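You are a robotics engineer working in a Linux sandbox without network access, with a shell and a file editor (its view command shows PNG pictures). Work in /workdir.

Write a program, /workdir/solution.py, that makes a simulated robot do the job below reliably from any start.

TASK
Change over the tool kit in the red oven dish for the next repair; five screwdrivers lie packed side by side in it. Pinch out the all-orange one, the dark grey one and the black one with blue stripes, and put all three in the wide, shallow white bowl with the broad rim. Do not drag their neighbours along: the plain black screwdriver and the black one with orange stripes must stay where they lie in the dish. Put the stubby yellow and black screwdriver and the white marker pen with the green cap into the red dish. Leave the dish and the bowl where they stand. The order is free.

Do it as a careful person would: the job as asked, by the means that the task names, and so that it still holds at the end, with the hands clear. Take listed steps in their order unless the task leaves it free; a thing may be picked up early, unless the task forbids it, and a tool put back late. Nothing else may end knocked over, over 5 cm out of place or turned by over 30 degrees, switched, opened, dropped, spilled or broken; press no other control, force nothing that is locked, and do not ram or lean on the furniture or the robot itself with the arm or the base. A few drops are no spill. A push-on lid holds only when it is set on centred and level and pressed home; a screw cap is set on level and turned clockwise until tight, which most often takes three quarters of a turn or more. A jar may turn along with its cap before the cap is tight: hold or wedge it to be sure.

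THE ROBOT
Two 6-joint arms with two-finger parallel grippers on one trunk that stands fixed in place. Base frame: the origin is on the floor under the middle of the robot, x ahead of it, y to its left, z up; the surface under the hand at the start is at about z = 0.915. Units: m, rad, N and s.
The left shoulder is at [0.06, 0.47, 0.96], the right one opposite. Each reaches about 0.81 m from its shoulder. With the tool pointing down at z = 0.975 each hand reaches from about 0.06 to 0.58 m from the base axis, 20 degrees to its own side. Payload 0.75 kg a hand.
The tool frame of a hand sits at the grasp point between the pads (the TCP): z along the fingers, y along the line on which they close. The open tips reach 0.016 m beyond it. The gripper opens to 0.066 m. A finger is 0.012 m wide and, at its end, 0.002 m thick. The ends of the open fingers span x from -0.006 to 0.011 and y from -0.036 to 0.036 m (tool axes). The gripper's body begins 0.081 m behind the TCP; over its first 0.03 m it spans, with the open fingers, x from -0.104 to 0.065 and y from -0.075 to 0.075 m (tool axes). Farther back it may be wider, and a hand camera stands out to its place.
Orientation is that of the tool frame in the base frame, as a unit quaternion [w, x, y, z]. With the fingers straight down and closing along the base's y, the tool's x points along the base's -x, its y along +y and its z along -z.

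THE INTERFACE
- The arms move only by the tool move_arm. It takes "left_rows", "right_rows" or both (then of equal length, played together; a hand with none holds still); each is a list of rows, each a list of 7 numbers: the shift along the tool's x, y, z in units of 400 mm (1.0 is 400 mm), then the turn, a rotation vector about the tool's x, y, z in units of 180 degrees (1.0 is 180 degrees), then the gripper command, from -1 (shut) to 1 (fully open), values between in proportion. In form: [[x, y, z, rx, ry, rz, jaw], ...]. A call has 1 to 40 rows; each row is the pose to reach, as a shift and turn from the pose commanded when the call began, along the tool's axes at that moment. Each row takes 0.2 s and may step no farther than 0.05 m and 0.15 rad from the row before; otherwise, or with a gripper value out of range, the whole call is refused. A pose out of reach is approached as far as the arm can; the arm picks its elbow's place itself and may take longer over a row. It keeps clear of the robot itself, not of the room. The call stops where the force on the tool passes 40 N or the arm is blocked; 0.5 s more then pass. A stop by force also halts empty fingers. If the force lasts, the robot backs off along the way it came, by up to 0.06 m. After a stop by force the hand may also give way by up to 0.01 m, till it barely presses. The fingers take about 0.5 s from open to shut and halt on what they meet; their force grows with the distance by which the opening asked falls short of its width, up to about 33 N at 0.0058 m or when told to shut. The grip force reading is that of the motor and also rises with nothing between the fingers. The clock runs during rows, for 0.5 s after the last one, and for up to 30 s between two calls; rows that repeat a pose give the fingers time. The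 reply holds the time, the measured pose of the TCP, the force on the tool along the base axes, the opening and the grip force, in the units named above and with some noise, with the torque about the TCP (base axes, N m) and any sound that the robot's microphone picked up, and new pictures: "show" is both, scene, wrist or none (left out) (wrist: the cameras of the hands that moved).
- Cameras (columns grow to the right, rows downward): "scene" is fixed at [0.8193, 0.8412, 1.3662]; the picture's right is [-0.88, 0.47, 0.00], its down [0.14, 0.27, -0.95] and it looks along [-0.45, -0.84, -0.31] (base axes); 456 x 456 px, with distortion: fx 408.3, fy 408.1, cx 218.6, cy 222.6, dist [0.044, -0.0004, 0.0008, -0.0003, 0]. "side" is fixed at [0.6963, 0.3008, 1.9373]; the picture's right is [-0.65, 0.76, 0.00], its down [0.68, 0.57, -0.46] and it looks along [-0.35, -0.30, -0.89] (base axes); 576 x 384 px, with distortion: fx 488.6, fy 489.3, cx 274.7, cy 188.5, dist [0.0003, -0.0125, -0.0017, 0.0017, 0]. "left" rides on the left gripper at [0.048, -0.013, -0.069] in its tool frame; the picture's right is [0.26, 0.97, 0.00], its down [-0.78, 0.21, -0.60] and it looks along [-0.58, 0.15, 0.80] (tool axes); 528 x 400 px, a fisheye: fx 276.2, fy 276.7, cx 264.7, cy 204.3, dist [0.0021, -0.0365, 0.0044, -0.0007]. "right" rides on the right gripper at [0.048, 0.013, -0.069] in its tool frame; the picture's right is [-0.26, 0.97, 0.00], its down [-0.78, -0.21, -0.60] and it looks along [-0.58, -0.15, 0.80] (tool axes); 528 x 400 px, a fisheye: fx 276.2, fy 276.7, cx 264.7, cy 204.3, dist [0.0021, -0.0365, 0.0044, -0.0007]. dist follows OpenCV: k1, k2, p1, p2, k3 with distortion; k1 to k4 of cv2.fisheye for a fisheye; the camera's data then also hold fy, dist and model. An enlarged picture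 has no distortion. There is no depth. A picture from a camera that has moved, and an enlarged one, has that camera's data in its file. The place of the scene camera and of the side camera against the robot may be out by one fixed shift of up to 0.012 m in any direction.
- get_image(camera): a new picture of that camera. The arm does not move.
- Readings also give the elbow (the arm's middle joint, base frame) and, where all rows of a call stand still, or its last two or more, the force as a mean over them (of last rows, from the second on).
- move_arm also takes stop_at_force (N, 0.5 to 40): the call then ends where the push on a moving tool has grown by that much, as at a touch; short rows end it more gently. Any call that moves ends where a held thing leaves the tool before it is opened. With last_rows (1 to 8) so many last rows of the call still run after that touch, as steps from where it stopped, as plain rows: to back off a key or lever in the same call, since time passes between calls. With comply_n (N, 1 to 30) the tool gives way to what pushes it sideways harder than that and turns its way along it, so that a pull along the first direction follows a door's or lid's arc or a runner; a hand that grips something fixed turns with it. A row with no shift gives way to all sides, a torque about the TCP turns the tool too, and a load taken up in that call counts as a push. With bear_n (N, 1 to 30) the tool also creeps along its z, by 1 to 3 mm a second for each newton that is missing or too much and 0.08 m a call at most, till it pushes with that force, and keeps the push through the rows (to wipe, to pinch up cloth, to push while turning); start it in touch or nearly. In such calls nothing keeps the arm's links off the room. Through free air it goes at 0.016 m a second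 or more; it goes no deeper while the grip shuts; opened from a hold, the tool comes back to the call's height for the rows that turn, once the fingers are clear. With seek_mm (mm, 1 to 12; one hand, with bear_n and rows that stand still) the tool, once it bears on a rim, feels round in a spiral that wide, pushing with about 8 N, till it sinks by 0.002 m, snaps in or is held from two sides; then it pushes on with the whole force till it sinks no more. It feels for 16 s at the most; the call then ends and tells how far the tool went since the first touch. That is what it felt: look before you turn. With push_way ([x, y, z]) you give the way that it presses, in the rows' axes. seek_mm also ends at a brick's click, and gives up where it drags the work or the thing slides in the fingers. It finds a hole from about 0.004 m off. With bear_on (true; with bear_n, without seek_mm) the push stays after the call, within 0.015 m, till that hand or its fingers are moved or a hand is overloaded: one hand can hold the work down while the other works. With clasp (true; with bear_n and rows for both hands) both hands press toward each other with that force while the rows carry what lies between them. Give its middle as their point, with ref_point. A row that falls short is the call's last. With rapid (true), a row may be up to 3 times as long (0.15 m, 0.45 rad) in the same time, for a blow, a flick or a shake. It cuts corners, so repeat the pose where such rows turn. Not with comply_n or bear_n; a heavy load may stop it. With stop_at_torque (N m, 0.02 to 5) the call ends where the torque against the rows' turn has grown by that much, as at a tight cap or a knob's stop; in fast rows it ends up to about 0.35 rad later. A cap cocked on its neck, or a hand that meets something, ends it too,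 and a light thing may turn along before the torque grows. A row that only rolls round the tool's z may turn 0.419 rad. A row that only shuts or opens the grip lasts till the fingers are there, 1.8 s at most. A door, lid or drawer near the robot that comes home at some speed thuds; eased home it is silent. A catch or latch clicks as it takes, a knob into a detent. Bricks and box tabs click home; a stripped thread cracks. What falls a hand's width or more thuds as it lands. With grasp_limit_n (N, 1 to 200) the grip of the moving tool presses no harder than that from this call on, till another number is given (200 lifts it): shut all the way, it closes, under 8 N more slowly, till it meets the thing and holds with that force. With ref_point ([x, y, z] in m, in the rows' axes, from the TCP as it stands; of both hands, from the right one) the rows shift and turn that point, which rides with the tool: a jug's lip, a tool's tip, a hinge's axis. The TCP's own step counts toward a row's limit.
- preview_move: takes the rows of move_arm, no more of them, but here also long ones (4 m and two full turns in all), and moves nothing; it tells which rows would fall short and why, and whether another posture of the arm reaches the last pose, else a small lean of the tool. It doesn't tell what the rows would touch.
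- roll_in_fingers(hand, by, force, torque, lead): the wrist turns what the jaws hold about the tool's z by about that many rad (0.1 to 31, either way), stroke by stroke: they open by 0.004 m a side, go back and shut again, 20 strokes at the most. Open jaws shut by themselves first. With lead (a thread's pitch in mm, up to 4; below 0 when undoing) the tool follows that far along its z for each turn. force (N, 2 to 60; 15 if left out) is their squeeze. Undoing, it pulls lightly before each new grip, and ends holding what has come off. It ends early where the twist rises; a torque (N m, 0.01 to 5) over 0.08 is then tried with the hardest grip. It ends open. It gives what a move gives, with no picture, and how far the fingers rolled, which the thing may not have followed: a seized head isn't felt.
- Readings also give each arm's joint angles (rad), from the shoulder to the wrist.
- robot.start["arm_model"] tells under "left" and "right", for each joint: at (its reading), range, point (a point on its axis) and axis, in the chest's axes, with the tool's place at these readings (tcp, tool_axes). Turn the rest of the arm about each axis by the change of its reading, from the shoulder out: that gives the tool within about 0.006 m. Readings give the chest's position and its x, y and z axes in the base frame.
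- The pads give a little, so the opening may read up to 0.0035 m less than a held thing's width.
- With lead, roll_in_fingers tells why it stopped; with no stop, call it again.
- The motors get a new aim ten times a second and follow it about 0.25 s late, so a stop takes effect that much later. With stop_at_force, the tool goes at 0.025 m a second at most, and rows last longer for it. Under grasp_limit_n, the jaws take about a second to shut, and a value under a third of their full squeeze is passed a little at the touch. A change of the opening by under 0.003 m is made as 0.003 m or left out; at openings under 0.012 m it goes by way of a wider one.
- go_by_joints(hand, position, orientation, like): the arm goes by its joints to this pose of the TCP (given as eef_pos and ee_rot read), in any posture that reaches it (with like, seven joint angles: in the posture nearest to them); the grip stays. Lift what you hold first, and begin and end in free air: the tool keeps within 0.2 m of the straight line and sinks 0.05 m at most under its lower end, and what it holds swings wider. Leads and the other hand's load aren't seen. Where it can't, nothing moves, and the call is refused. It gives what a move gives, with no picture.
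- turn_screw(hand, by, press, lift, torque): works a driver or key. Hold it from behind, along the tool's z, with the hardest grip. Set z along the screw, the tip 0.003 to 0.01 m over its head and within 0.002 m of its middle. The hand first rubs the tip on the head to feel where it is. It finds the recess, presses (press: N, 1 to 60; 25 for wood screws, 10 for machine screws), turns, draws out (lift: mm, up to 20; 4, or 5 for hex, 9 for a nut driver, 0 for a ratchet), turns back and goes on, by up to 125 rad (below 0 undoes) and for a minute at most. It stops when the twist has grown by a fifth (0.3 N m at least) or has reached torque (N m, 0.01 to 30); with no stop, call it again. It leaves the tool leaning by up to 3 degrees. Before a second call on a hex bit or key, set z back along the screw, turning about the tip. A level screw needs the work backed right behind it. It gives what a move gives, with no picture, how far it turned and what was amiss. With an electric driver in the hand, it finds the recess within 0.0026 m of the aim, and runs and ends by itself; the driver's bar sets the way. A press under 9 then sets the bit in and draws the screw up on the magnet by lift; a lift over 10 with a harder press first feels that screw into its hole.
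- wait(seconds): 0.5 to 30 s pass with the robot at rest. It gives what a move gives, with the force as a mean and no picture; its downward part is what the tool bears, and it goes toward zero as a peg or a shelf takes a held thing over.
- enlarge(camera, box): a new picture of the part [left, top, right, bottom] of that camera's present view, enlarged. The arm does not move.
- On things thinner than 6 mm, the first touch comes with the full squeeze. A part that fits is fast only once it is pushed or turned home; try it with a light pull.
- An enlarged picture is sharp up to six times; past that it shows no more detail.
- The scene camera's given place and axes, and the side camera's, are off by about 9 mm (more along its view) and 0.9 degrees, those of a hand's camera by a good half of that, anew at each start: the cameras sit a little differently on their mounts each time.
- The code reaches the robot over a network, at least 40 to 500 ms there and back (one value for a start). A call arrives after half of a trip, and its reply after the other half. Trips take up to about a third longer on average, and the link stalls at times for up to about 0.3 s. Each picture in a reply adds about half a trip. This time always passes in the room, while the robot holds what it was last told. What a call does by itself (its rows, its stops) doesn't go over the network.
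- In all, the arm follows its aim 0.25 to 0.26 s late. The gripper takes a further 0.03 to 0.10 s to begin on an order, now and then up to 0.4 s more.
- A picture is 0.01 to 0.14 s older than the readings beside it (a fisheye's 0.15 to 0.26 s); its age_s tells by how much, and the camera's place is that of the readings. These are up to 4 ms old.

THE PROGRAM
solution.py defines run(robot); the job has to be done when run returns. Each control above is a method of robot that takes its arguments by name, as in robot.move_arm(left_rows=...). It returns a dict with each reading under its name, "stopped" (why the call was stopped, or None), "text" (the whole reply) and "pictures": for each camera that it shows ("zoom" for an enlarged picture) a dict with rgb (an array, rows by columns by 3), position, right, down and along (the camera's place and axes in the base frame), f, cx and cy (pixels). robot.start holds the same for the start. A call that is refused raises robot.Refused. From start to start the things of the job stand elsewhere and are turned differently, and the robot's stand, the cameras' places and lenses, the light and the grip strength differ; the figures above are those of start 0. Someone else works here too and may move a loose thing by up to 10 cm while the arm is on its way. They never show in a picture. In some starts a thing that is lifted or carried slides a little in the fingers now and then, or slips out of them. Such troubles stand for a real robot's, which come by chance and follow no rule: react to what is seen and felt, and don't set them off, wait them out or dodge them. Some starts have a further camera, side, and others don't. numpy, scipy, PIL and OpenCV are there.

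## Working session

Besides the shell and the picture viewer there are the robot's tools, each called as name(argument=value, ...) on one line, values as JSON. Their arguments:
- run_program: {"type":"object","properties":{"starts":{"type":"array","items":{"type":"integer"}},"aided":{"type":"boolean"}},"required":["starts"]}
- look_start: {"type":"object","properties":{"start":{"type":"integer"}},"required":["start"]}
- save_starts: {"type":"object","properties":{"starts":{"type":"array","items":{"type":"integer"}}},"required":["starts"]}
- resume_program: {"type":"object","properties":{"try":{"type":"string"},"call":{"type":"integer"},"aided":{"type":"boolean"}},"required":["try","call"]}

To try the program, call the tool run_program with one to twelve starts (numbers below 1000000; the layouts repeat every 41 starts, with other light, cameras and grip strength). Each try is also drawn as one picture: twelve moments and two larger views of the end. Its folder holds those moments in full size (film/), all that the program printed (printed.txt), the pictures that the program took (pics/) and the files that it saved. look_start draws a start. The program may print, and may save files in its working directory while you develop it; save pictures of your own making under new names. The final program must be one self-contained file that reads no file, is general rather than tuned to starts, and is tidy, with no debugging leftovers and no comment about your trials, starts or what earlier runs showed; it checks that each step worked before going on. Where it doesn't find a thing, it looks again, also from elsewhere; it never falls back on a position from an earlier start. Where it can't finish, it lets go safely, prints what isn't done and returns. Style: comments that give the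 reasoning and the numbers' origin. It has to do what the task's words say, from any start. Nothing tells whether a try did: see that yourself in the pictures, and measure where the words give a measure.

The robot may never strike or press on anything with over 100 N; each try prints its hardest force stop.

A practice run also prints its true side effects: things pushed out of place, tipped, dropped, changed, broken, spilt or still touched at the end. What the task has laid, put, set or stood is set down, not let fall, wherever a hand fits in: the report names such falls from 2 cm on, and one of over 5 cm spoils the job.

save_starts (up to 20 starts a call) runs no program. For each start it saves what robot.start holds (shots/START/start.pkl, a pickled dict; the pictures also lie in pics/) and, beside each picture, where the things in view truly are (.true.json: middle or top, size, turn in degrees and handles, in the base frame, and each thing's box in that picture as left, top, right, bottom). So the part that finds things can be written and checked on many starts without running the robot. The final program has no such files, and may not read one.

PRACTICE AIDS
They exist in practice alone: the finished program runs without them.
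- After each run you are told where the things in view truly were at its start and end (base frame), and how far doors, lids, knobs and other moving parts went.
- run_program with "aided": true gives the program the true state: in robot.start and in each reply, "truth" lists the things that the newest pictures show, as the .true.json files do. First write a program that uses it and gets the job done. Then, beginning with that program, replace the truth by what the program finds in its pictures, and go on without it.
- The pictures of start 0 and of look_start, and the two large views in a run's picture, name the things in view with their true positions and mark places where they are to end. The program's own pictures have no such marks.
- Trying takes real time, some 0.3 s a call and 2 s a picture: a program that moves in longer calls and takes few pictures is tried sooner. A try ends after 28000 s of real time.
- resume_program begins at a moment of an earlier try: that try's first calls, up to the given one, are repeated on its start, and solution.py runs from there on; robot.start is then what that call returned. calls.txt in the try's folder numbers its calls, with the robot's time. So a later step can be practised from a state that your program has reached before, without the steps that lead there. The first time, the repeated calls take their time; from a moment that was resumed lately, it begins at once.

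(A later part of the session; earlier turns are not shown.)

```bash
cd /workdir; cat src/a_head.py src/b_view.py src/d_arm.py
```

```text
"""Change over the tool kit in the red oven dish."""
from contextlib import contextmanager
from copy import copy
from dataclasses import dataclass
from functools import partial

import cv2
import numpy as np
from scipy.interpolate import interp1d
from scipy.spatial import ConvexHull
from scipy.spatial.transform import Rotation, Slerp

# ----------------------------------------------------------------------------------------------
# The things.  All sizes (m) are the things' own, measured on enlarged pictures of them.
# ----------------------------------------------------------------------------------------------

TOP = 0.915                         # the work top, as the robot's description gives it
DISH_HALF = np.array([0.1463, 0.1063])      # inner edge of the red rim: half length, half width
DISH_CORNER = 0.032                 # corner radius of that edge
DISH_RIM = TOP + 0.060
DISH_FLOOR = TOP + 0.006
BOWL_RADIUS = 0.114
BOWL_RIM = TOP + 0.045
BOWL_PROFILE = ([0.049, 0.082, BOWL_RADIUS], [TOP + 0.008, TOP + 0.0405, BOWL_RIM])  # radius, z


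@dataclass(frozen=True)
class Kind:
    """A round, long thing.  Stations run along its axis from the butt (0) to the tip."""
    name: str
    paint: str          # colour of the handle, or of the pen's cap
    mark: str           # colour of the ribs, or of the pen's plug
    stations: tuple
    radii: tuple
    height: float       # of the axis, when it lies on something flat
    balance: float      # station of the centre of mass
    grips: tuple        # (station, cost) of the places where it can be pinched

    @property
    def length(self):
        return self.stations[-1]

    def radius(self, station):
        return np.interp(station, self.stations, self.radii)


def screwdriver(name, paint, mark, length, handle, radius, packed=True):
    # All handles have one outline: butt, ribbed grip, waist and collar; then comes the shaft.
    # The grip has six sides, and lies level on one of them.
    along = handle * np.array([0, 0.10, 0.55, 0.78, 0.90, 1.0])
    across = radius * np.array([0.65, 1, 1, 0.68, 0.85, 0.5])
    # Packed handles lie 4 to 6 mm apart, but the shafts 30 mm: just ahead of the collar the
    # fingers touch no neighbour.  The waist and the ribs are second best.
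    grips = ((handle + 0.016, 0), (handle + 0.022, 1.5), (0.76 * handle, 4), (0.48 * handle, 5),
             (0.22 * handle, 5)) if packed else ((0.38 * handle, 0), (handle + 0.017, 4))
    return Kind(name, paint, mark, (*along, handle + 1e-4, length), (*across, 0.0026, 0.0026),
                np.cos(np.pi / 6) * radius, 0.35 * handle + 0.16 * length, grips)


ORANGE = screwdriver("all-orange screwdriver", "orange", "orange", 0.140, 0.085, 0.014)
GREY = screwdriver("dark grey screwdriver", "dark", None, 0.170, 0.095, 0.015)
BLUE = screwdriver("black screwdriver with blue stripes", "dark", "blue", 0.200, 0.100, 0.016)
BLACK = screwdriver("plain black screwdriver", "dark", None, 0.170, 0.095, 0.015)
STRIPED = screwdriver("black screwdriver with orange stripes", "dark", "orange",
                      0.195, 0.100, 0.014)
STUBBY = screwdriver("stubby screwdriver", "yellow", "dim", 0.090, 0.055, 0.016, packed=False)
PEN = Kind("marker pen", "green", "green", (0, 0.0865, 0.0885, 0.135),
           (0.0085, 0.0085, 0.009, 0.009), 0.009, 0.070, ((0.068, 0), (0.048, 2), (0.028, 5)))

TO_BOWL = (BLUE, GREY, ORANGE)      # the longest first, while the bowl is still empty
TO_DISH = (STUBBY, PEN)
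TO_STAY = (BLACK, STRIPED)


@dataclass
class Lie:
    """How a thing lies: the middle of its butt end, and the unit vector from there to its tip."""
    butt: np.ndarray
    axis: np.ndarray

    def at(self, station):
        return self.butt + np.multiply.outer(station, self.axis)


# ----------------------------------------------------------------------------------------------
# Geometry
# ----------------------------------------------------------------------------------------------

UP = np.array([0.0, 0.0, 1.0])
DOWNWARD = np.diag([-1.0, 1.0, -1.0])       # the tool's axes with the fingers straight down


def unit(v):
    return v / (np.linalg.norm(v, axis=-1, keepdims=True) + 1e-12)


def ramp(x, zero, one):
    return np.clip((x - zero) / (one - zero), 0, 1)


def wrap(angle):
    return (angle + np.pi) % (2 * np.pi) - np.pi


def turn(rotvec):
    return Rotation.from_rotvec(rotvec).as_matrix()


def rotvec(matrix):
    return Rotation.from_matrix(matrix).as_rotvec()


def euler(order, *angles):
    return Rotation.from_euler(order, np.stack(np.broadcast_arrays(*angles), -1)).as_matrix()


def direction(heading, slope=0.0):
    heading, slope = np.broadcast_arrays(heading, slope)
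    return np.stack([np.cos(heading) * np.cos(slope), np.sin(heading) * np.cos(slope),
                     np.sin(slope)], -1)


def heading_of(v):
    return np.arctan2(v[..., 1], v[..., 0])


def grid(*axes):
    """Every combination of the values, as one flat array for each axis."""
    return [a.ravel() for a in np.meshgrid(*axes, indexing="ij")]


def in_dish_axes(dish, xy):
    """Points along and across the dish, which stands at dish = (x, y, heading)."""
    c, s = np.cos(dish[2]), np.sin(dish[2])
    return (xy[..., :2] - dish[:2]) @ np.array([[c, -s], [s, c]])


def outside_rim(dish, xy):
    """Distance of points from the inner edge of the dish's rim; below 0 inside."""
    q = np.abs(in_dish_axes(dish, xy)) - DISH_HALF + DISH_CORNER
    return np.linalg.norm(np.maximum(q, 0), axis=-1) + np.minimum(q.max(-1), 0) - DISH_CORNER


# ----------------------------------------------------------------------------------------------
# Pictures
# ----------------------------------------------------------------------------------------------

class Camera:
    """A hand camera's fisheye lens at some pose; the columns of axes are right, down and along."""

    def __init__(self, picture, position, axes):
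        self.picture, self.position, self.axes = picture, position, axes
        self.focal = np.array([picture["f"], picture["fy"]])
        self.centre = np.array([picture["cx"], picture["cy"]])

    def project(self, points):
        q = (points - self.position) @ self.axes
        off_axis = np.hypot(q[..., 0], q[..., 1]) + 1e-9
        angle = np.arctan2(off_axis, q[..., 2])
        bent = angle * np.polyval([*self.picture["dist"][3::-1], 1], np.minimum(angle, 1.3) ** 2)
        return q[..., :2] * (bent / off_axis)[..., None] * self.focal + self.centre


def sample(image, pixels):
    """The image at these pixels (..., n, 2); NaN outside it."""
    flat = pixels.reshape(-1, pixels.shape[-2], 2).astype(np.float32)
    values = cv2.remap(image, flat[..., 0], flat[..., 1], cv2.INTER_LINEAR,
                       borderValue=[np.nan] * 4)
    return values.reshape(pixels.shape[:-1] + image.shape[2:])


def find_edges(image, pixels, normals, reach, contrast):
    """The place along each normal where the image falls, and whether it is a real edge."""
    steps = np.arange(-reach - 1, reach + 1.01, 0.5)
    profile = sample(image, pixels[:, None] + steps[:, None] * normals[:, None])
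    fall = np.nan_to_num(profile[:, :-4] - profile[:, 4:]) / contrast
    steps = steps[2:-2]
    inner = fall[:, 1:-1]
    peak = (inner >= fall[:, :-2]) & (inner > fall[:, 2:]) & (inner > 1)
    # Of several edges the stronger one wins, and of two good ones the nearer.
    worth = np.log(np.maximum(inner, 1)) - 0.8 * np.abs(steps[1:-1]) / reach
    best = np.where(peak, worth, -9).argmax(1) + 1
    a, b, c = (fall[np.arange(len(best)), best + k] for k in (-1, 0, 1))
    offset = steps[best] + 0.25 * (a - c) / np.minimum(a - 2 * b + c, -1e-6)
    return pixels + np.clip(offset, -reach, reach)[:, None] * normals, peak.any(1)


def fit_outline(trace, shown, image, contrast, start, prior, covariance, reaches):
    """Fit parameters so that an outline lies on the image's edges, held by a Gaussian prior.

    trace(x) gives two arrays of pixels: the outline's points, and for each a point a little
    farther along it, with the inside on the right.  It depends on the parameters x[shown] alone.
    Each reach (px) is one search for the edges.
    Returns the parameters, their covariance and the share of the points that lie on an edge.
    """
    x, held = start.copy(), np.linalg.inv(covariance)
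    for reach in reaches:
        pixels, ahead = trace(x)
        normals = unit(ahead - pixels) @ np.array([[0.0, -1.0], [1.0, 0.0]])
        edges, real = find_edges(image, pixels, normals, reach, contrast)
        miss = ((pixels - edges) * normals).sum(1)
        ways = np.eye(len(x))[shown]
        slopes = np.stack([((trace(x + 1e-5 * way)[0] - pixels) * normals).sum(1)
                           for way in ways], 1) @ ways / 1e-5
        for _ in range(4):
            # Neighbouring points err together, so each counts as if it were 1.5 px unsure.
            weight = real / (1 + (3 * miss / reach) ** 2) ** 2 / max(1.5, reach / 2) ** 2
            information = held + slopes.T @ (weight[:, None] * slopes)
            step = np.linalg.solve(information, held @ (prior - x) - slopes.T @ (weight * miss))
            x, miss = x + step, miss + slopes @ step
    return x, np.linalg.inv(information), (real & (np.abs(miss) < 1.2)).mean()


# One finger's hull in the tool's axes, y counted outward from the opening: four corners of the
# tip, four at the knuckle.  Fitted to the outlines of the fingers in the hand cameras' pictures.
FINGER = np.array([[0.0086, 0, 0.016], [0.0086, 0.0018, 0.016],
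                   [-0.0013, 0, 0.016], [-0.0013, 0.0018, 0.016],
                   [0.019, 0.0049, -0.035], [0.019, 0.0229, -0.035],
                   [-0.019, 0.0049, -0.035], [-0.012, 0.0229, -0.035]])
PADS = np.array([0.0037, 0, 0.007])     # the middle of where the pads meet a thing

# Corners of the hand (tool axes), measured on enlarged pictures of it: the rail and its back
# plate, the camera on the near side and the bracket on the far side.
HAND = np.array(
    [(x, y, z) for x, z in ((-0.015, -0.069), (0.022, -0.069), (-0.024, -0.09), (0.034, -0.09))
     for y in np.linspace(-0.075, 0.075, 11)]
    + [(x, y, z) for x, z in ((0.046, -0.076), (0.058, -0.067), (0.067, -0.079),
                              (-0.058, -0.11), (-0.098, -0.093), (-0.107, -0.116))
       for y in np.linspace(-0.024, 0.024, 5)])
KNUCKLE = np.array([(x, y, -0.044) for x in (-0.022, -0.005, 0.013, 0.03) for y in (0.005, 0.028)])


def fingers(points, opening):
    """Points of one finger, placed on both; for several openings, one set for each."""
    one = points + np.multiply.outer(opening, [[0, 0.5, 0]])
    return np.concatenate([one, one * [1, -1, 1]], -2)


def finger_outline(camera, opening):
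    """Points on the fingers' straight edges as this camera (in the tool's axes) sees them."""
    points, ahead = [], []
    for corners in np.split(fingers(FINGER, opening), 2):
        q = (corners - camera.position) @ camera.axes
        hull = cv2.convexHull((1000 * q[:, :2] / q[:, 2:]).astype(np.float32), returnPoints=False)
        for a, b in zip(hull[:, 0], np.roll(hull[:, 0], -1)):
            if min(a, b) < 4:
                count = int(np.linalg.norm(corners[b] - corners[a]) / 0.0012) + 1
                share = (np.arange(count)[:, None] + 0.5) / count
                points.append(corners[a] + share * (corners[b] - corners[a]))
                ahead.append(points[-1] + 0.001 * unit(corners[b] - corners[a]))
    return np.concatenate(points), np.concatenate(ahead)


def dish_rim(dish):
    """Points round the inner edge of the dish's rim, clockwise from above."""
    straight = DISH_HALF - DISH_CORNER
    arc = np.linspace(0, np.pi / 2, 11)
    quarter = np.concatenate([
        np.c_[np.full(14, DISH_HALF[0]), np.linspace(0.003, straight[1], 15)[:-1]],
        straight + DISH_CORNER * direction(arc)[:, :2],
        np.c_[np.linspace(straight[0], 0.003, 23)[1:], np.full(22, DISH_HALF[1])]])
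    half = np.concatenate([quarter, (quarter * [-1, 1])[::-1]])
    ring = np.concatenate([half, -half])[::-1]
    c, s = np.cos(dish[2]), np.sin(dish[2])
    return np.c_[dish[:2] + ring @ np.array([[c, s], [-s, c]]), np.full(len(ring), DISH_RIM)]


def dish_outline(dish):
    """The rim and the outer corners of the handles."""
    along, across = grid([-1, 1], [-1, 1])
    return np.r_[dish_rim(dish), np.r_[dish[:2], DISH_RIM]
                 + np.outer(along, (DISH_HALF[0] + 0.025) * direction(dish[2]))
                 + np.outer(across, 0.06 * direction(dish[2] + np.pi / 2))]


def bowl_rim(bowl):
    """Points round the outer edge of the bowl, clockwise from above."""
    return np.r_[bowl, BOWL_RIM] + BOWL_RADIUS * direction(-np.arange(120) * np.pi / 60)


def ring_trace(camera, ring):
    pixels = camera.project(ring)
    return pixels, pixels + np.roll(pixels, -1, 0) - np.roll(pixels, 1, 0)


# ----------------------------------------------------------------------------------------------
# The arms
# ----------------------------------------------------------------------------------------------

FULL_OPENING = 0.066
# Half the dead band (rad) that friction leaves in each joint, shoulder to wrist; measured by
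# reversing one joint at a time, and taken a little low so that feeding it forward cannot overshoot.
DEAD_BAND = np.array([0.003, 0.016, 0.007, 0.005, 0.004, 0.004])
TOOL_IN_FLANGE = np.array([[0.0, 0, 1], [0, 1, 0], [-1, 0, 0]])


class Setback(Exception):
    """A step has not worked."""


class Missing(Setback):
    """Something was sought everywhere in vain."""


class Arm:
    """One arm with its gripper.  Its poses are true ones: the reading plus what pictures add."""

    def __init__(self, robot, side):
        self.robot, self.side = robot, side
        model = robot.start["arm_model"][side]
        points = np.array(model["point"])
        self.shoulder = points[1] + robot.start["chest position"]
        self.upper, self.fore, self.hand = np.linalg.norm(
            [points[3] - points[1], points[5] - points[3], model["tcp"] - points[5]], axis=1)
        self.error = np.zeros(12)       # of the reading: each joint's, then the tool's turn, shift
        self.mount = np.zeros(6)        # the camera's turn and shift on the hand
        self.jaw = FULL_OPENING
        self.load = self.hold = None    # the kind of thing in the fingers, and how they hold it
        self.errand = None              # the grasp or release that it is on its way to
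        self.snags = []                 # those that it has failed at
        self.take(robot.start)
        self.aim = self.read            # what was last commanded; rows count from it
        self.play = np.zeros(6)         # where each joint is in its dead band, -1 to 1

    def take(self, reply):
        w, x, y, z = reply[self.side + "_ee_rot"]
        self.read = (np.array(reply[self.side + "_eef_pos"]),
                     Rotation.from_quat([x, y, z, w]).as_matrix())
        self.posture = self.joints(*self.read)
        self.opening = reply[self.side + "_opening"]
        self.reply = reply

    @property
    def pose(self):
        return self.pose_given(self.error)

    def pose_given(self, error):
        position, axes = self.pose_at(self.posture + error[:6])
        return position + axes @ error[9:], axes @ turn(error[6:9])

    def posture_for(self, position, axes):
        """What the joints read when the hand truly is in this pose."""
        axes = axes @ turn(-self.error[6:9])
        return self.joints(position - axes @ self.error[9:], axes) - self.error[:6]

    def camera(self, picture, mount=None):
        """The camera of a picture just taken, in the tool's axes."""
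        mount = self.mount if mount is None else mount
        position, axes = self.read
        u, _, v = np.linalg.svd(np.stack([picture[k] for k in ("right", "down", "along")], 1))
        return Camera(picture, axes.T @ (picture["position"] - position) + mount[3:],
                      turn(mount[:3]) @ axes.T @ u @ v)

    def find_mount(self, picture):
        """Measure how the camera sits on the hand, from the outlines of the black fingers."""
        dark = -np.minimum(picture["rgb"].max(2), 140).astype(np.float32)

        def fit(mount):
            for reaches in ((30, 20, 12), (6, 4, 3)):
                outline = finger_outline(self.camera(picture, mount), self.opening)
                # The description gives the camera's errors as about 0.5 degrees and 5 mm.
                mount, _, share = fit_outline(
                    lambda x: [self.camera(picture, x).project(points) for points in outline],
                    np.arange(6), dark, 20, mount, np.zeros(6),
                    np.diag(np.repeat([0.006, 0.005], 3) ** 2), reaches)
            return share, mount

        # One fit reaches about 8 mm, but the camera may sit twice as far off along any axis.
        shifts = np.stack(grid(0, 0, 0, *[[-0.012, -0.004, 0.004, 0.012]] * 3), 1)
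        self.mount = max(map(fit, shifts), key=lambda result: result[0])[1]

    def joints(self, position, axes):
        """Heading and rise of the upper arm, bend of the elbow, and the wrist's three angles."""
        wrist = position - self.hand * axes[..., 2] - self.shoulder
        heading = heading_of(wrist)
        span = (wrist ** 2).sum(-1) - self.upper ** 2 - self.fore ** 2
        bend = np.arccos(np.clip(span / (2 * self.upper * self.fore), -1, 1))
        rise = (np.arctan2(wrist[..., 2], np.hypot(wrist[..., 0], wrist[..., 1]))
                + np.arctan2(self.fore * np.sin(bend), self.upper + self.fore * np.cos(bend)))
        rest = euler("ZY", heading, bend - rise).swapaxes(-1, -2) @ axes @ TOOL_IN_FLANGE.T
        return np.stack([heading, rise, bend, np.arctan2(rest[..., 1, 0], -rest[..., 2, 0]),
                         np.arccos(np.clip(rest[..., 0, 0], -1, 1)),
                         np.arctan2(rest[..., 0, 1], rest[..., 0, 2])], -1)

    def pose_at(self, joints):
        heading, rise, bend, *wrist = joints.T
        axes = euler("ZY", heading, bend - rise) @ euler("XYX", *wrist) @ TOOL_IN_FLANGE
        return (self.shoulder + self.upper * direction(heading, rise)
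                + self.fore * direction(heading, rise - bend) + self.hand * axes[..., 2]), axes

    def strain(self, position, axes):
        """0 for an easy pose, 1 at the limit of the arm, more beyond it."""
        _, _, bend, twist, pitch, roll = self.posture_for(position, axes).T
        # With the elbow bent by under 0.25 rad the arm is within 5 mm of being stretched out, and
        # below about 0.6 rad the joints' friction alone can read as 40 N and stop a move.
        # The wrist's pitch ends at 2.2 rad, its rolls at 3.05; at a pitch of 0 it flips over.
        return np.max([(0.85 - bend) / 0.6, (pitch - 1.85) / 0.27, (0.6 - pitch) / 0.3,
                       (np.abs(roll) - 2.6) / 0.33, (np.abs(twist) - 1.5) / 0.6, 0 * bend], axis=0)

    def eased(self, position, axes, lean, back, beside=None):
        """The nearest easy pose; the fingers may lean outward and the hand may be drawn in.

        If the hand is to go straight between it and the pose beside, it may be as hard as that,
        and the wrist must not have to swing round on the way.
        """
        outward = direction(heading_of(position - self.shoulder))
        lean, back = grid(np.linspace(0, lean, 15), np.linspace(0, back, 15))
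        position = position - np.outer(back, outward)
        axes = turn(np.outer(lean, np.cross(outward, UP))) @ axes
        cost, allowed = lean + 8 * back, 0.4
        if beside:
            allowed = max(allowed, self.strain(*beside))
            change = self.joints(position, axes) - self.joints(*beside)
            cost += 100 * (np.abs(change[:, 5]) > 2)
        best = (cost + 30 * np.maximum(self.strain(position, axes) - allowed, 0)).argmin()
        return position[best], axes[best]

    def above(self, position, axes, height):
        """The pose that much higher.  Among things the hand rises steeply and keeps its lean."""
        return self.eased(position + height * UP, axes, 5 * max(height - 0.035, 0), 0.6 * height,
                          (position, axes))

    def send(self, positions, axes, **options):
        """Command these poses, in rows within the robot's limits.  False if it stopped the call."""
        positions = np.r_[[self.aim[0]], positions]
        turns = Rotation.from_matrix(np.r_[[self.aim[1]], axes])
        count = np.maximum(np.linalg.norm(np.diff(positions, axis=0), axis=1) / 0.048,
                           (turns[:-1].inv() * turns[1:]).magnitude() / 0.14).astype(int) + 1
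        due, rows = np.r_[0, count.cumsum()], np.arange(1, count.sum() + 1)
        positions = interp1d(due, positions, axis=0)(rows)
        axes = Slerp(due, turns)(rows).as_matrix()
        for first in range(0, len(positions), 20):      # 20 rows turn by well under half a turn
            p, r = positions[first:first + 20], axes[first:first + 20]
            rows = np.c_[(p - self.aim[0]) @ self.aim[1] / 0.4, rotvec(self.aim[1].T @ r) / np.pi,
                         np.full(len(p), 2 * self.jaw / FULL_OPENING - 1)]
            try:
                self.take(self.robot.move_arm(**{self.side + "_rows": rows.tolist()}, **options))
            except self.robot.Refused as refusal:
                self.fail(f"a move was refused: {refusal}")
            self.aim = p[-1], r[-1]
            # A joint trails its command by 0.06 rad at most; beyond that, the row fell short.
            lag = np.abs(self.joints(*self.aim) - self.posture).max()
            if self.reply["stopped"] or lag > 0.09:
                self.aim, self.play = self.read, np.zeros(6)
            if self.is_bereft():
                raise Setback(f"the {self.load.name} slipped out")
            if self.reply["stopped"]:
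                return False
        return True

    def fail(self, why):
        if self.errand:
            self.snags.append(self.errand)
        raise Setback(why)

    def is_bereft(self):
        """Whether the fingers have closed up where they should hold something."""
        return self.load is not None and self.opening < 0.001

    def swing(self, posture, step, feed):
        """Go to a posture with all joints turning evenly, which keeps them in their ranges.

        Over some centimetres that is a straight line; a long way is kept from sagging.  Where a
        joint reverses, its dead band is taken up too.
        """
        before, position = self.posture, self.pose_at(posture)[0]
        change, lag = posture - before, self.joints(*self.aim) - before
        distance = np.linalg.norm(position - self.read[0])
        rows = int(max(distance / step, np.abs(change).max() / 0.11)) + 1
        way, leans = self.pose_at(before + np.outer(np.arange(1, rows + 1) / rows, change))
        way[:, 2] = np.maximum(way[:, 2], min(self.read[0][2], position[2]))
        play, aims = self.play, []
        for joints in self.joints(way, leans):
            play = np.clip(play + (joints - before) / 0.002, -1, 1)
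            aims.append(joints + lag + feed * DEAD_BAND * (play - self.play))
            before = joints
        self.play = play
        return self.send(*self.pose_at(np.array(aims)))

    def move(self, position, axes, step=0.03, within=0.03):
        """Go to a true pose, in rows of this step, and correct till the reading is that near it."""
        miss = np.inf
        for feed in (1, 0.8, 0.5, 0.3):
            # Friction alone can stop a move by force; unlike a thing, it lets the next one get on.
            whole = self.swing(self.posture_for(position, axes), step, feed)
            before, off = miss, self.pose[0] - position
            miss = np.linalg.norm(off)
            if miss < (within if whole else 0.012):
                return
            # Where a correction gains nothing, another would only press harder on what is below.
            if miss > max(0.8 * before, before - 0.01) and (miss > 0.012 or off[2] > 0.7 * miss):
                break
        if miss > max(within, 0.012):
            self.fail(f"the {self.side} hand did not get to its place")

    def set_jaw(self, opening, squeeze=200):
        """Open or shut the fingers, pressing no harder than squeeze (N; 200 means no limit)."""
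        # Friction alone reads as up to 10 N.  With more, the hand bears on something: it eases off
        # by less than the joints' dead band, so that the fingers do not scrape.
        if self.reply[self.side + "_force"][2] > 12:
            self.send(self.aim[0][None] + 0.003 * UP, self.aim[1][None])
        self.jaw = float(np.clip(opening, 0, FULL_OPENING))
        for _ in range(3):      # a stop by force halts the fingers too
            if self.send(self.aim[0][None], self.aim[1][None], grasp_limit_n=squeeze):
                break

    def viewpoint(self, place, distance):
        """The pose that shows a place from that far, as upright as the arm's reach allows.

        The middle of the camera's free view, above the fingertips, is 8 degrees off the fingers.
        """
        lean = np.radians(np.arange(0, 56, 5))
        axes = euler("ZY", heading_of(place - self.shoulder), -lean) @ DOWNWARD
        position = place - axes @ [-0.14 * distance, 0, distance]
        best = (4 * self.strain(position, axes) ** 2 + lean).argmin()
        return position[best], axes[best]
```

```bash
cd /workdir; cat src/e_plan.py
```

```text
# ----------------------------------------------------------------------------------------------
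# Planning: where the hand fits, and where a thing comes to rest
# ----------------------------------------------------------------------------------------------

def surface(dish, bowl, things, xy, thinner=0.0):
    """Height at these places of the top, the dish, the bowl, or a thing that lies there."""
    # The dish's wall leans out by 12 mm and is 4 mm thick; a handle juts 29 mm from each end.
    xy, out = xy[..., :2], outside_rim(dish, xy)
    along, across = np.moveaxis(np.abs(in_dish_axes(dish, xy)), -1, 0)
    handle = (along < DISH_HALF[0] + 0.029) & (across < 0.068)
    wall = np.interp(out, [-0.018, -0.011, 0], [DISH_FLOOR, DISH_FLOOR + 0.007, DISH_RIM])
    well = np.interp(np.linalg.norm(xy - bowl, axis=-1), *BOWL_PROFILE, right=TOP)
    height = np.maximum(np.where((out < 0.004) | handle, wall, TOP), well)
    for kind, lie in things.items():
        flat, offset = lie.axis[:2], xy - lie.butt[:2]
        station = offset @ flat / max(flat @ flat, 0.05)
        radius = np.maximum(kind.radius(station) - thinner, 0)
        rise = radius ** 2 - (offset @ unit(flat[::-1] * [1, -1])) ** 2
        crest = lie.butt[2] + station * lie.axis[2] + np.sqrt(np.abs(rise))
        covered = (rise > 0) & (station > 0) & (station < kind.length)
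        height = np.where(covered, np.maximum(height, crest), height)
    return height


def floor_under(height_at, kind, middle, heading, count, degrees, spare=0.0):
    """Stations counted from the centre of mass at middle, and the lowest the axis can be at each.

    The underside is probed at its corners and so many more stations, and at these angles from
    straight down, as if it were larger all round by spare.
    """
    station = np.union1d(kind.stations, np.linspace(0, kind.length, count))
    ahead, radius = station - kind.balance, kind.radius(station)[:, None]
    angle = np.radians(degrees)
    along, aside = (direction(heading + a)[:, None, None] for a in (0, np.pi / 2))
    stretched = ahead + spare * (2 * station / kind.length - 1)
    points = (middle[:, None, None] + stretched[:, None, None] * along
              + ((radius + spare) * np.sin(angle))[..., None] * aside)
    return ahead, (height_at(points) + np.minimum(radius * np.cos(angle), kind.height)).max(-1)


def level_at(ahead, floor, slope):
    """Height of the centre of mass at which a thing, lowered at this slope, first touches.

    ahead are stations counted from that centre, floor the lowest that the axis can be at each.
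    """
    return (floor - np.multiply.outer(np.tan(slope), ahead)).max(-1)


def settle(ahead, floor):
    """The slope at which the centre of mass gets lowest, and its height then."""
    slopes = np.radians(np.arange(-24, 25, 2))
    levels = np.stack([level_at(ahead, floor, slope) for slope in slopes], -1)
    return slopes[levels.argmin(-1)], levels.min(-1)


class Relief:
    """The height of all that is known to stand on the top, in a square round some place."""
    CELL = 0.001
    HALF = 0.27
    MARGINS = (-3, 0, 2, 4, 7, 11, 16)      # mm

    def __init__(self, centre, height_at):
        self.corner = centre[:2] - self.HALF
        line = np.arange(0, 2 * self.HALF, self.CELL)
        xy = self.corner + np.stack(np.meshgrid(line, line, indexing="ij"), -1)
        self.height = height_at(xy).astype(np.float32)
        self.grown = []
        for margin in self.MARGINS:
            disc = cv2.getStructuringElement(cv2.MORPH_ELLIPSE, (2 * abs(margin) + 1,) * 2)
            outer, spread = (np.maximum, cv2.dilate) if margin > 0 else (np.minimum, cv2.erode)
            self.grown.append(outer(self.height + margin * 0.001, spread(self.height, disc)))

    def cells(self, points):
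        index = np.clip(np.rint((points[..., :2] - self.corner) / self.CELL).astype(int),
                        0, len(self.height) - 1)
        return index[..., 0], index[..., 1]

    def height_at(self, points):
        return self.height[self.cells(points)]

    def room(self, points):
        """How many of the margins each point keeps; 0 if it is deep inside something."""
        cells = self.cells(points)
        return sum(points[..., 2] > grown[cells] for grown in self.grown)


FINGER_SKIN = np.concatenate([FINGER[:4] + share * (FINGER[4:] - FINGER[:4])
                              for share in (0, 0.12, 0.25, 0.4, 0.6, 0.8, 1)])
FINGER_SKIN = np.concatenate([FINGER_SKIN, (FINGER_SKIN[1::4] + FINGER_SKIN[3::4]) / 2])


def crowding(relief, position, axes, opening):
    """Cost of how near the hand comes to other things in each pose.

    The fingertips are placed to about 2 mm; farther back the hand's unknown lean adds to that.
    """
    cost = 0
    for points, prices in ((fingers(FINGER_SKIN, opening), (70, 18, 5, 1, 0, 0, 0, 0)),
                           (fingers(KNUCKLE, opening), (200, 90, 30, 12, 5, 2, 0.5, 0)),
                           (HAND, (300, 120, 60, 25, 10, 4, 1, 0))):
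        placed = position[:, None] + points @ axes.swapaxes(1, 2)
        price = np.array(prices)[relief.room(placed)]
        cost = cost + price.max(1) + price.mean(1)
    return cost


def strain_cost(arm, position, axes):
    """Cost of how hard each pose is for the arm; one like a pose that has failed is shunned."""
    strain = np.maximum(arm.strain(position, axes), arm.strain(position + 0.015 * UP, axes))
    cost = np.where(strain < 1, 10 * strain ** 2, np.inf)
    for snag in arm.snags:
        cost += 12 * ((np.linalg.norm(position - snag.position, axis=1) < 0.03)
                      & (np.linalg.norm(rotvec(axes @ snag.axes.T), axis=1) < 0.3))
    return cost


def thing_axes(heading, slope, roll):
    """Axes whose x is the thing's axis and whose z is up, rolled about the thing."""
    return euler("ZYX", heading, -slope, roll)


@dataclass
class Hold:
    """A thing in the fingers: its axes (see thing_axes) and its butt, in the tool's axes."""
    axes: np.ndarray
    butt: np.ndarray
    width: float        # of the thing between the pads

    def tool_pose(self, butt, axes):
        tool = axes @ self.axes.T
        return butt - tool @ self.butt, tool

    def lie(self, position, axes):
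        return Lie(position + axes @ self.butt, axes @ self.axes[:, 0])

    def gap(self, kind, points):
        """Least distance from the thing's surface to these points (tool axes)."""
        q = (points - self.butt) @ self.axes
        beyond = q[:, 0] - np.clip(q[:, 0], 0, kind.length)
        aside = np.hypot(q[:, 1], q[:, 2]) - kind.radius(q[:, 0])
        return np.where(beyond == 0, aside, np.hypot(beyond, np.maximum(aside, 0))).min()


def make_hold(kind, station, pitch, flipped, share):
    """The fingers lean toward the butt by pitch; the camera is over the tip unless flipped."""
    tool = euler("YZ", pitch, np.pi * (not flipped)) @ DOWNWARD
    # At its full share the axis is pinched 9 mm above the fingertips, or as deep as leaves them
    # 2.5 mm over the floor.
    depth = min(0.009, (kind.height - 0.0025 - 0.005 * abs(np.sin(pitch))) / np.cos(pitch))
    pinch = np.array([PADS[0], 0, 0.016 - share * depth])
    width = 2 * kind.radius(station + np.array([-0.008, 0, 0.008])).max()
    return Hold(tool.T, pinch - station * tool.T[:, 0], width)


@dataclass
class Spots:
    """Ways to set a thing down: where its butt is and its axes at the release, with a cost."""
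    butt: np.ndarray
    axes: np.ndarray
    cost: np.ndarray


def spots_from(relief, kind, middle, heading, cost, spare, keep=260):
    """Let the thing settle at each place, and list releases at and near that resting pose."""
    probes = (relief.height_at, kind, middle, heading, 36, [-80, -55, -28, 0, 28, 55, 80])
    ahead, floor = floor_under(*probes)
    slope, level = settle(ahead, floor)
    wide = floor_under(*probes, spare)[1]
    # Where it would rest 2 cm higher than it need, it is on top of another thing.
    higher = level - level.min()
    cost = (cost + 1000 * higher + 20 * ramp(higher, 0.01, 0.02)
            + 200 * (level_at(ahead, wide, slope) - level))
    best = np.argsort(cost)[:keep]
    i, tip, lift, roll = grid(best, np.radians([-15, -10, -5, 0, 5]), [0.002, 0.008],
                              np.radians(np.arange(-30, 31, 10)))
    release = level_at(ahead, floor[i], slope[i] + tip) + lift
    axes = thing_axes(heading[i], slope[i] + tip, roll)
    butt = np.c_[middle[i, :2], release] - kind.balance * axes[:, :, 0]
    sink = release - level[i]
    return Spots(butt, axes, cost[i] + 250 * sink + 15000 * sink ** 2 + 3 * roll ** 2)


def bowl_spots(relief, kind, bowl, aside, waiting):
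    """The handle goes down into the well, as far across as leaves least of the shaft outside.

    The well takes three handles side by side if they lie at its middle and one width aside.
    The hand needs 9 cm round the places of the things that are waiting to be fetched from the top,
    so the shaft should not jut out toward them.
    """
    heading, back, side = grid(np.radians(np.arange(0, 360, 10)), np.arange(0.02, 0.061, 0.01),
                               np.arange(-0.04, 0.041, 0.01))
    middle = (np.r_[bowl, 0] + (kind.balance - back)[:, None] * direction(heading)
              + side[:, None] * direction(heading + np.pi / 2))
    tip = middle + (kind.length - kind.balance) * direction(heading)
    cost = (100 * (0.06 - back) + 300 * np.abs(np.abs(side) - aside)
            + 10 * ramp(np.hypot(kind.length / 2 - back, side), 0.06, 0.08))
    for place in waiting:
        cost += 30 * ramp(np.linalg.norm((tip - place)[:, :2], axis=1), 0.09, 0.04)
    return spots_from(relief, kind, middle, heading, cost, 0.002, keep=1000)


def dish_spots(relief, kind, dish, source):
    """Flat on the dish's floor, in the half nearer the source; the other is for the next thing."""
    heading, along, across = grid(dish[2] + np.radians(np.arange(0, 360, 15)),
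                                  np.arange(-0.11, 0.111, 0.02), np.arange(-0.075, 0.076, 0.0125))
    middle = (np.r_[dish[:2], 0] + along[:, None] * direction(dish[2])
              + across[:, None] * direction(dish[2] + np.pi / 2))
    cost = 40 * np.abs(along - 0.06 * np.sign(in_dish_axes(dish, source)[0]))
    return spots_from(relief, kind, middle, heading, cost, 0.016, keep=400)


@dataclass
class Move:
    """A pose of the tool at which it takes a thing or lets go of it, with the fingers this open."""
    cost: float
    position: np.ndarray = None
    axes: np.ndarray = None
    opening: float = None
    hold: Hold = None

    @property
    def mouth(self):
        """Back along the fingers, where their tips have just reached the thing."""
        return self.position - 0.012 * self.axes[:, 2]


def best_release(arm, relief, hold, spots, planned=None):
    """The cheapest of the spots for this hold; a release that was planned before is kept to."""
    position, axes = hold.tool_pose(spots.butt, spots.axes)
    span = np.linalg.norm(position - arm.hand * axes[:, :, 2] - arm.shoulder, axis=1)
    near = np.flatnonzero(span < arm.upper + arm.fore + 0.01)
    if not len(near):
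        return Move(np.inf)
    cost = spots.cost[near] + strain_cost(arm, position[near], axes[near])
    if planned:
        cost += (5 * np.linalg.norm(rotvec(axes[near] @ planned.axes.T), axis=1)
                 + 30 * np.linalg.norm(position[near] - planned.position, axis=1))
    order = np.argsort(cost)[:1500]
    near, opening = near[order], hold.width + 0.012
    cost = cost[order] + crowding(relief, position[near], axes[near], opening)
    best = near[cost.argmin()]
    return Move(cost.min(), position[best], axes[best], opening, hold)


def best_grasp(arm, relief, hold, lie):
    """The cheapest roll about the thing, and opening, with which to take it in this hold."""
    roll, spare = grid(np.radians(np.arange(-36, 37, 6)), [0.010, 0.006, 0.003, 0.001])
    position, axes = hold.tool_pose(
        lie.butt, thing_axes(heading_of(lie.axis), np.arcsin(lie.axis[2]), roll))
    opening = hold.width + 2 * spare
    cost = (np.interp(spare, [0.001, 0.003, 0.006, 0.010], [12, 6, 1.5, 0]) + 8 * roll ** 2
            + strain_cost(arm, position, axes))
    # The camera sees the pads 30 degrees off the fingers; at a flat angle it measures less well.
    cost += 14 * ramp(-axes[:, 2] @ direction(np.pi, np.radians(60)), np.cos(0.65), np.cos(1.2))
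    if np.isfinite(cost.min()):
        cost = cost + crowding(relief, position, axes, opening)
    best = cost.argmin()
    return Move(cost[best], position[best], axes[best], opening[best], hold)


def way_out(arm, relief, kind, lie):
    """The shift that brings a thing just pinched on the top out from under a rim or a handle."""
    heading, way = grid(np.arange(16) * np.pi / 8, np.arange(0, 0.07, 0.006))
    shift = way[:, None] * direction(heading)
    station, side = grid(np.linspace(0, kind.length, 30), [-1, 0, 1])
    over = lie.at(station) + np.outer(side * kind.radius(station), np.cross(UP, lie.axis))
    over[:, 2] = TOP + 0.03         # lower than anything juts out
    caught = (relief.room(over + shift[:, None]) < 4).any(1)
    if not caught[0]:
        return shift[0]
    position, axes = arm.pose[0] + shift, np.tile(arm.pose[1], (len(shift), 1, 1))
    return shift[(100 * caught + 500 * way + strain_cost(arm, position, axes)
                  + crowding(relief, position + 0.005 * UP, axes, arm.opening)).argmin()]


def grasps(arm, relief, kind, lie):
    """The best grasp for each way to hold the thing."""
    for station, price in kind.grips:
        for pitch, flipped in zip(*grid(np.radians(np.arange(-45, 46, 5)), [False, True])):
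            # Things are measured by their handles, and the fingers hide one that lies beyond them.
            hidden = flipped and station > kind.balance + 0.02
            options = []
            for share, shallow in ((1, 0), (0.6, 4)):
                hold = make_hold(kind, station, pitch, flipped, share)
                # Only the pads may touch the thing: not the camera, nor a finger's flank.
                # That must still be so if they come down 5 mm nearer to the handle than planned.
                amiss = make_hold(kind, station - 0.005, pitch, flipped, share)
                if (hold.gap(kind, HAND) > 0.010
                        and amiss.gap(kind, fingers(FINGER_SKIN, amiss.width)) > -0.001):
                    options.append(best_grasp(arm, relief, hold, lie))
                    options[-1].cost += price + shallow + 8 * hidden + 3 * pitch ** 2
            if options:
                yield min(options, key=lambda move: move.cost)


def best_transfer(arms, source, kind, lie, goal, spots):
    """The arm and grasp that cost least with their release; source and goal are Reliefs."""
    least, best = np.inf, (None, None)
    if len(spots.cost):
        options = [(grasp, arm) for arm in arms for grasp in grasps(arm, source, kind, lie)]
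        for grasp, arm in sorted(options, key=lambda option: option[0].cost):
            if grasp.cost + spots.cost.min() >= least:
                break
            cost = grasp.cost + best_release(arm, goal, grasp.hold, spots).cost
            if cost < least:
                least, best = cost, (arm, grasp)
    return best
```

```bash
cd /workdir; cat src/h_job.py
```

```text
# ----------------------------------------------------------------------------------------------
# The job
# ----------------------------------------------------------------------------------------------

CLEAR = DISH_RIM + 0.065        # the empty hand travels above this, well over all that is in play
ROUNDS = 3                      # of going through the list and then looking the work over
TRIES = 5                       # for each thing in each round


def backed_off(move, height, place=None):
    """Back along the fingers from a grasp or release up to this height, with a place in view."""
    place = move.position if place is None else (move.position + 2 * place) / 3
    way = max(0.105, (height - place[2]) / -move.axes[2, 2])
    return place - move.axes @ [-0.014, 0, way], move.axes


class Job:
    def __init__(self, robot):
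        self.scene = Scene(robot)
        self.arms = self.scene.arms
        self.grasp = None       # the newest one
        self.shy = set()        # things that the hand could not see as it came for them

    @contextmanager
    def attempt(self):
        """A setback ends the step within; what the hands hold is then brought up to date."""
        try:
            yield
        except Setback as setback:
            print(f"Setback: {setback}.")
            for arm in self.arms:
                arm.errand = None
                if arm.is_bereft():
                    self.unload(arm)

    def holder(self):
        return next((arm for arm in self.arms if arm.load), None)

    # Getting about

    def safe_height(self, arm):
        """A held thing may pivot in the fingers; even hanging down it must clear the dish's rim."""
        if not arm.load:
            return CLEAR
        ends = arm.hold.butt + np.outer([0, arm.load.length], arm.hold.axes[:, 0])
        return max(CLEAR, DISH_RIM + 0.01 + np.linalg.norm(ends, axis=1).max())

    def rise(self, arm):
        """Up to the height for travel, gently at first.  Only there do empty fingers open wide."""
        position, axes = arm.pose
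        height = self.safe_height(arm) - position[2]
        if height > 0.05:
            arm.move(*arm.above(position, axes, 0.035), step=0.012)
        if height > 0.012:
            arm.move(*arm.above(position, axes, height))
        if not arm.load:
            arm.jaw = FULL_OPENING

    def travel(self, arm, position, axes, within=0.04):
        """Through free air to this pose or one near it, with the other arm out of the way."""
        for other in self.arms:
            if other is not arm:
                self.park(other)
        self.rise(arm)
        position = np.r_[position[:2], max(position[2], self.safe_height(arm))]
        then = arm.errand and (arm.errand.position, arm.errand.axes)
        arm.move(*arm.eased(position, axes, 0.6, 0.08, then), 0.03 if arm.load else 0.045, within)

    def park(self, arm):
        """High on its own side, as the left hand is at the start."""
        position = np.array([0.28, 0.9 * arm.shoulder[1], TOP + 0.245])
        if np.linalg.norm(arm.pose[0] - position) > 0.08:
            self.rise(arm)
            arm.move(*arm.eased(position, DOWNWARD, 0.3, 0), 0.045, 0.05)

    # Looking

    def view(self, place, distance, arm=None, kinds=()):
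        """Look at a place, with the nearer arm if none is given; seek these things and the lost."""
        scene = self.scene
        arm = arm or min(self.arms, key=lambda arm: np.linalg.norm(place - arm.shoulder)
                         + 0.3 * np.linalg.norm(place - arm.pose[0]))
        arm.errand = None
        self.travel(arm, *arm.viewpoint(place, distance))
        view = scene.look(arm)
        scene.seek(view, scene.lost.union(kinds))

    def places_to_look(self, thing):
        """Places and distances: round where it should be, then wherever no view has been yet."""
        scene = self.scene
        last, dish = scene.place_of(thing), scene.place_of(DISH)
        if last is None and thing in TO_BOWL + TO_STAY:
            last = dish
        if last is not None:
            yield from ((last, 0.22), (last, 0.28))
            yield from ((last + 0.05 * way, 0.19) for way in direction(np.radians([180, 60, 300])))
        centre = next(place for place in (last, dish, CELLS.mean(0)) if place is not None)
        worth = np.exp(-np.linalg.norm(CELLS - centre, axis=1) / 0.2)
        # A view from 27 cm takes in some 15 cm round its place, so these overlap.
        places = [np.array([x, y, TOP + 0.015])
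                  for x in (0.38, 0.58, 0.76) for y in np.linspace(-0.48, 0.48, 5)]
        while places:
            unseen = worth * (1.02 - scene.swept.get(thing, False))
            gains = [unseen[np.linalg.norm(CELLS - at, axis=1) < 0.15].sum() for at in places]
            yield places.pop(np.argmax(gains)), 0.27

    def find(self, *wanted, arm=None):
        """Look from one place after another till none of these is lost."""
        for thing in wanted:
            places = self.places_to_look(thing)
            while thing in self.scene.lost:
                place = next(places, None)
                if place is None:
                    raise Missing(f"the {thing.name} was not found")
                self.view(*place, arm)

    # Moving one thing

    def spots(self, kind, source):
        """The relief round the thing's goal, and the ways to set it down there."""
        scene = self.scene
        relief = scene.relief(scene.place_of(GOALS[kind]), kind)
        if GOALS[kind] is DISH:
            return relief, dish_spots(relief, kind, scene.dish, source)
        first = not any(scene.is_home(other) for other in TO_BOWL)
        waiting = [scene.place_of(other) for other in TO_DISH
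                   if other in scene.lies and not scene.is_home(other)]
        return relief, bowl_spots(relief, kind, scene.bowl, 0 if first else 0.03, waiting)

    def pick(self, kind):
        """Pinch the thing and lift it clear."""
        scene = self.scene
        source = scene.place_of(kind)
        arm, grasp = best_transfer(self.arms, scene.relief(source, kind), kind, scene.lies[kind],
                                   *self.spots(kind, source))
        if arm is None:
            scene.lost.add(kind)
            raise Setback(f"the {kind.name} is out of reach")
        if not arm.error.any():     # this hand has not seen a rim yet
            self.view((scene.place_of(DISH) + source) / 2, 0.27, arm)
        arm.errand = grasp
        self.travel(arm, *backed_off(grasp, CLEAR, source), 0.012)
        scene.seek(scene.look(arm), {kind})
        if kind not in scene.seen and kind not in self.shy:
            self.shy.add(kind)
            scene.lost.add(kind)
        grasp = self.aim_again(arm, kind, grasp)

        # A last look from 35 mm, where the hand's error is all but that of the grasp itself.
        arm.move(*arm.above(grasp.position, grasp.axes, 0.075), 0.02)
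        arm.move(*arm.above(grasp.mouth, grasp.axes, 0.025), 0.015, 0.004)
        scene.look(arm)
        grasp = self.aim_again(arm, kind, grasp)
        over = arm.above(grasp.mouth, grasp.axes, 0.021)
        if np.linalg.norm((arm.pose[0] - over[0])[:2]) > 0.004:
            arm.move(*over, 0.01, 0.003)
        scene.lost.add(kind)        # whatever happens now, it has to be seen again
        scene.taken = [other for other in scene.taken if other is not kind] + [kind]
        scene.touch(source)
        # If leaning fingers came straight down all the way, one would land on the thing.
        arm.move(grasp.mouth, grasp.axes, 0.01, 0.004)
        arm.move(grasp.position, grasp.axes, 0.01, 0.003)

        # The pads give by up to 3.5 mm, and the pinch may be a little off the planned place.
        arm.set_jaw(0)
        if not 0.7 * grasp.hold.width - 0.0025 < arm.opening < grasp.hold.width + 0.005:
            arm.set_jaw(max(grasp.opening, arm.opening + 0.006))
            arm.fail(f"the fingers missed the {kind.name}")
        arm.load, arm.hold, arm.errand, self.grasp = kind, grasp.hold, None, grasp
        scene.lost.discard(kind)
        lie = scene.lies.pop(kind)
        if scene.vessel_at(lie.at(kind.balance)) is None:
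            shift = way_out(arm, scene.relief(source, kind), kind, lie)
            if shift.any():
                arm.move(arm.pose[0] + shift + 0.005 * UP, arm.pose[1], 0.008)
        self.rise(arm)

    def aim_again(self, arm, kind, grasp):
        """The same grasp on the thing as it has just been seen, with the fingers set for it."""
        scene = self.scene
        if kind in scene.lost:
            raise Setback(f"the {kind.name} is not seen where it was")
        lie = scene.lies[kind]
        again = best_grasp(arm, scene.relief(lie.at(kind.balance), kind), grasp.hold, lie)
        if (np.linalg.norm(again.position - grasp.position) > 0.025 or again.cost > grasp.cost + 40
                or np.linalg.norm(rotvec(again.axes @ grasp.axes.T)) > 0.6):
            raise Setback(f"the {kind.name} has moved")
        arm.errand, arm.jaw = again, again.opening
        return again

    def plan_release(self, arm, planned=None):
        kind = arm.load
        self.find(GOALS[kind], arm=arm)
        relief, spots = self.spots(kind, self.grasp.position)
        arm.errand = release = best_release(arm, relief, arm.hold, spots, planned)
        if not np.isfinite(release.cost):
            raise Setback(f"the {GOALS[kind].name} is out of reach")
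        return release

    def place(self, arm):
        """Set the held thing down at its goal, and see where it has come to rest."""
        scene, kind, release = self.scene, arm.load, self.plan_release(arm)
        for again in range(3):
            self.travel(arm, *backed_off(release, self.safe_height(arm)), 0.015)
            # The thing may have slid in the fingers, and the goal may have been moved meanwhile.
            arm.hold = PATTERNS[kind].in_fingers(scene.look(arm), arm.pose, arm.hold)
            unsure = not again and GOALS[kind] not in scene.seen
            if unsure:
                scene.lost.add(GOALS[kind])
            planned, release = release, self.plan_release(arm, release)
            if (not unsure and np.linalg.norm(rotvec(release.axes @ planned.axes.T)) < 0.3
                    and np.linalg.norm(release.position - planned.position) < 0.04):
                break
        self.set_down(arm, release)
        self.view(scene.place_of(GOALS[kind]), 0.19, arm, {kind})

    def set_down(self, arm, release):
        arm.move(*arm.above(release.position, release.axes, 0.075), 0.02)
        arm.move(*arm.above(release.position, release.axes, 0.03), 0.015, 0.006)
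        arm.move(release.position, release.axes, 0.008, 0.008)
        self.let_go(arm, release.opening)

    def let_go(self, arm, opening):
        self.unload(arm)
        # The lightest squeeze still guides the thing, but lets its handle swing down till it rests.
        arm.set_jaw(0, squeeze=1)
        arm.set_jaw(opening)
        self.rise(arm)

    def unload(self, arm):
        """The thing leaves the hand here, and is lost till it is seen again."""
        kind, arm.load, arm.errand = arm.load, None, None
        lie = arm.hold.lie(*arm.pose)
        if arm.pose[0][2] > DISH_RIM + 0.03:
            lie = Lie(np.r_[lie.butt[:2], TOP + 0.02], direction(heading_of(lie.axis)))
        self.scene.lies[kind] = lie
        self.scene.lost.add(kind)
        self.scene.touch(self.scene.place_of(kind))

    def put_back(self, arm):
        """What cannot be delivered goes back where it lay, or else straight down till it rests."""
        with self.attempt():
            self.travel(arm, *backed_off(self.grasp, self.safe_height(arm)))
            self.set_down(arm, self.grasp)
        if arm.load:
            with self.attempt():
                arm.move(np.r_[arm.pose[0][:2], self.grasp.position[2]], arm.pose[1], 0.008)
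        if arm.load:
            with self.attempt():
                self.let_go(arm, self.grasp.opening)

    def transfer(self, kind):
        """Take one thing to its goal, trying anew from wherever a setback leaves it."""
        for _ in range(TRIES):
            with self.attempt():
                if not self.holder():
                    try:
                        self.find(DISH, BOWL, kind)
                    except Missing:
                        return
                    if self.scene.is_home(kind):
                        return
                    self.pick(kind)
                self.place(self.holder())
        if self.holder():
            self.put_back(self.holder())

    # The whole

    def work(self):
        scene = self.scene
        # The whole row must be known before the fingers go into it.
        for _ in range(2):
            with self.attempt():
                self.find(DISH, *TO_BOWL, *TO_STAY)
        for kind in TO_DISH:
            with self.attempt():
                self.find(kind)
        staying = {kind: scene.in_dish(kind) for kind in TO_STAY if kind in scene.lies}
        for _ in range(ROUNDS):
            for kind in TO_BOWL + TO_DISH:
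                self.transfer(kind)
            for vessel in (DISH, BOWL):
                if scene.place_of(vessel) is not None:
                    with self.attempt():
                        self.view(scene.place_of(vessel), 0.22)
            if all(scene.is_home(kind) for kind in TO_BOWL + TO_DISH):
                break
        for arm in self.arms:
            with self.attempt():
                self.park(arm)
        self.report(staying)

    def report(self, staying):
        scene = self.scene
        for kind in TO_BOWL + TO_DISH:
            if not scene.is_home(kind):
                print(f"Not done: the {kind.name} is not seen in the {GOALS[kind].name}.")
        for kind, before in staying.items():
            change = scene.in_dish(kind) - before
            if np.linalg.norm(change[:2]) > 0.05 or abs(wrap(change[2])) > np.radians(30):
                print(f"Amiss: the {kind.name} does not lie where it lay.")


def run(robot):
    Job(robot).work()
```

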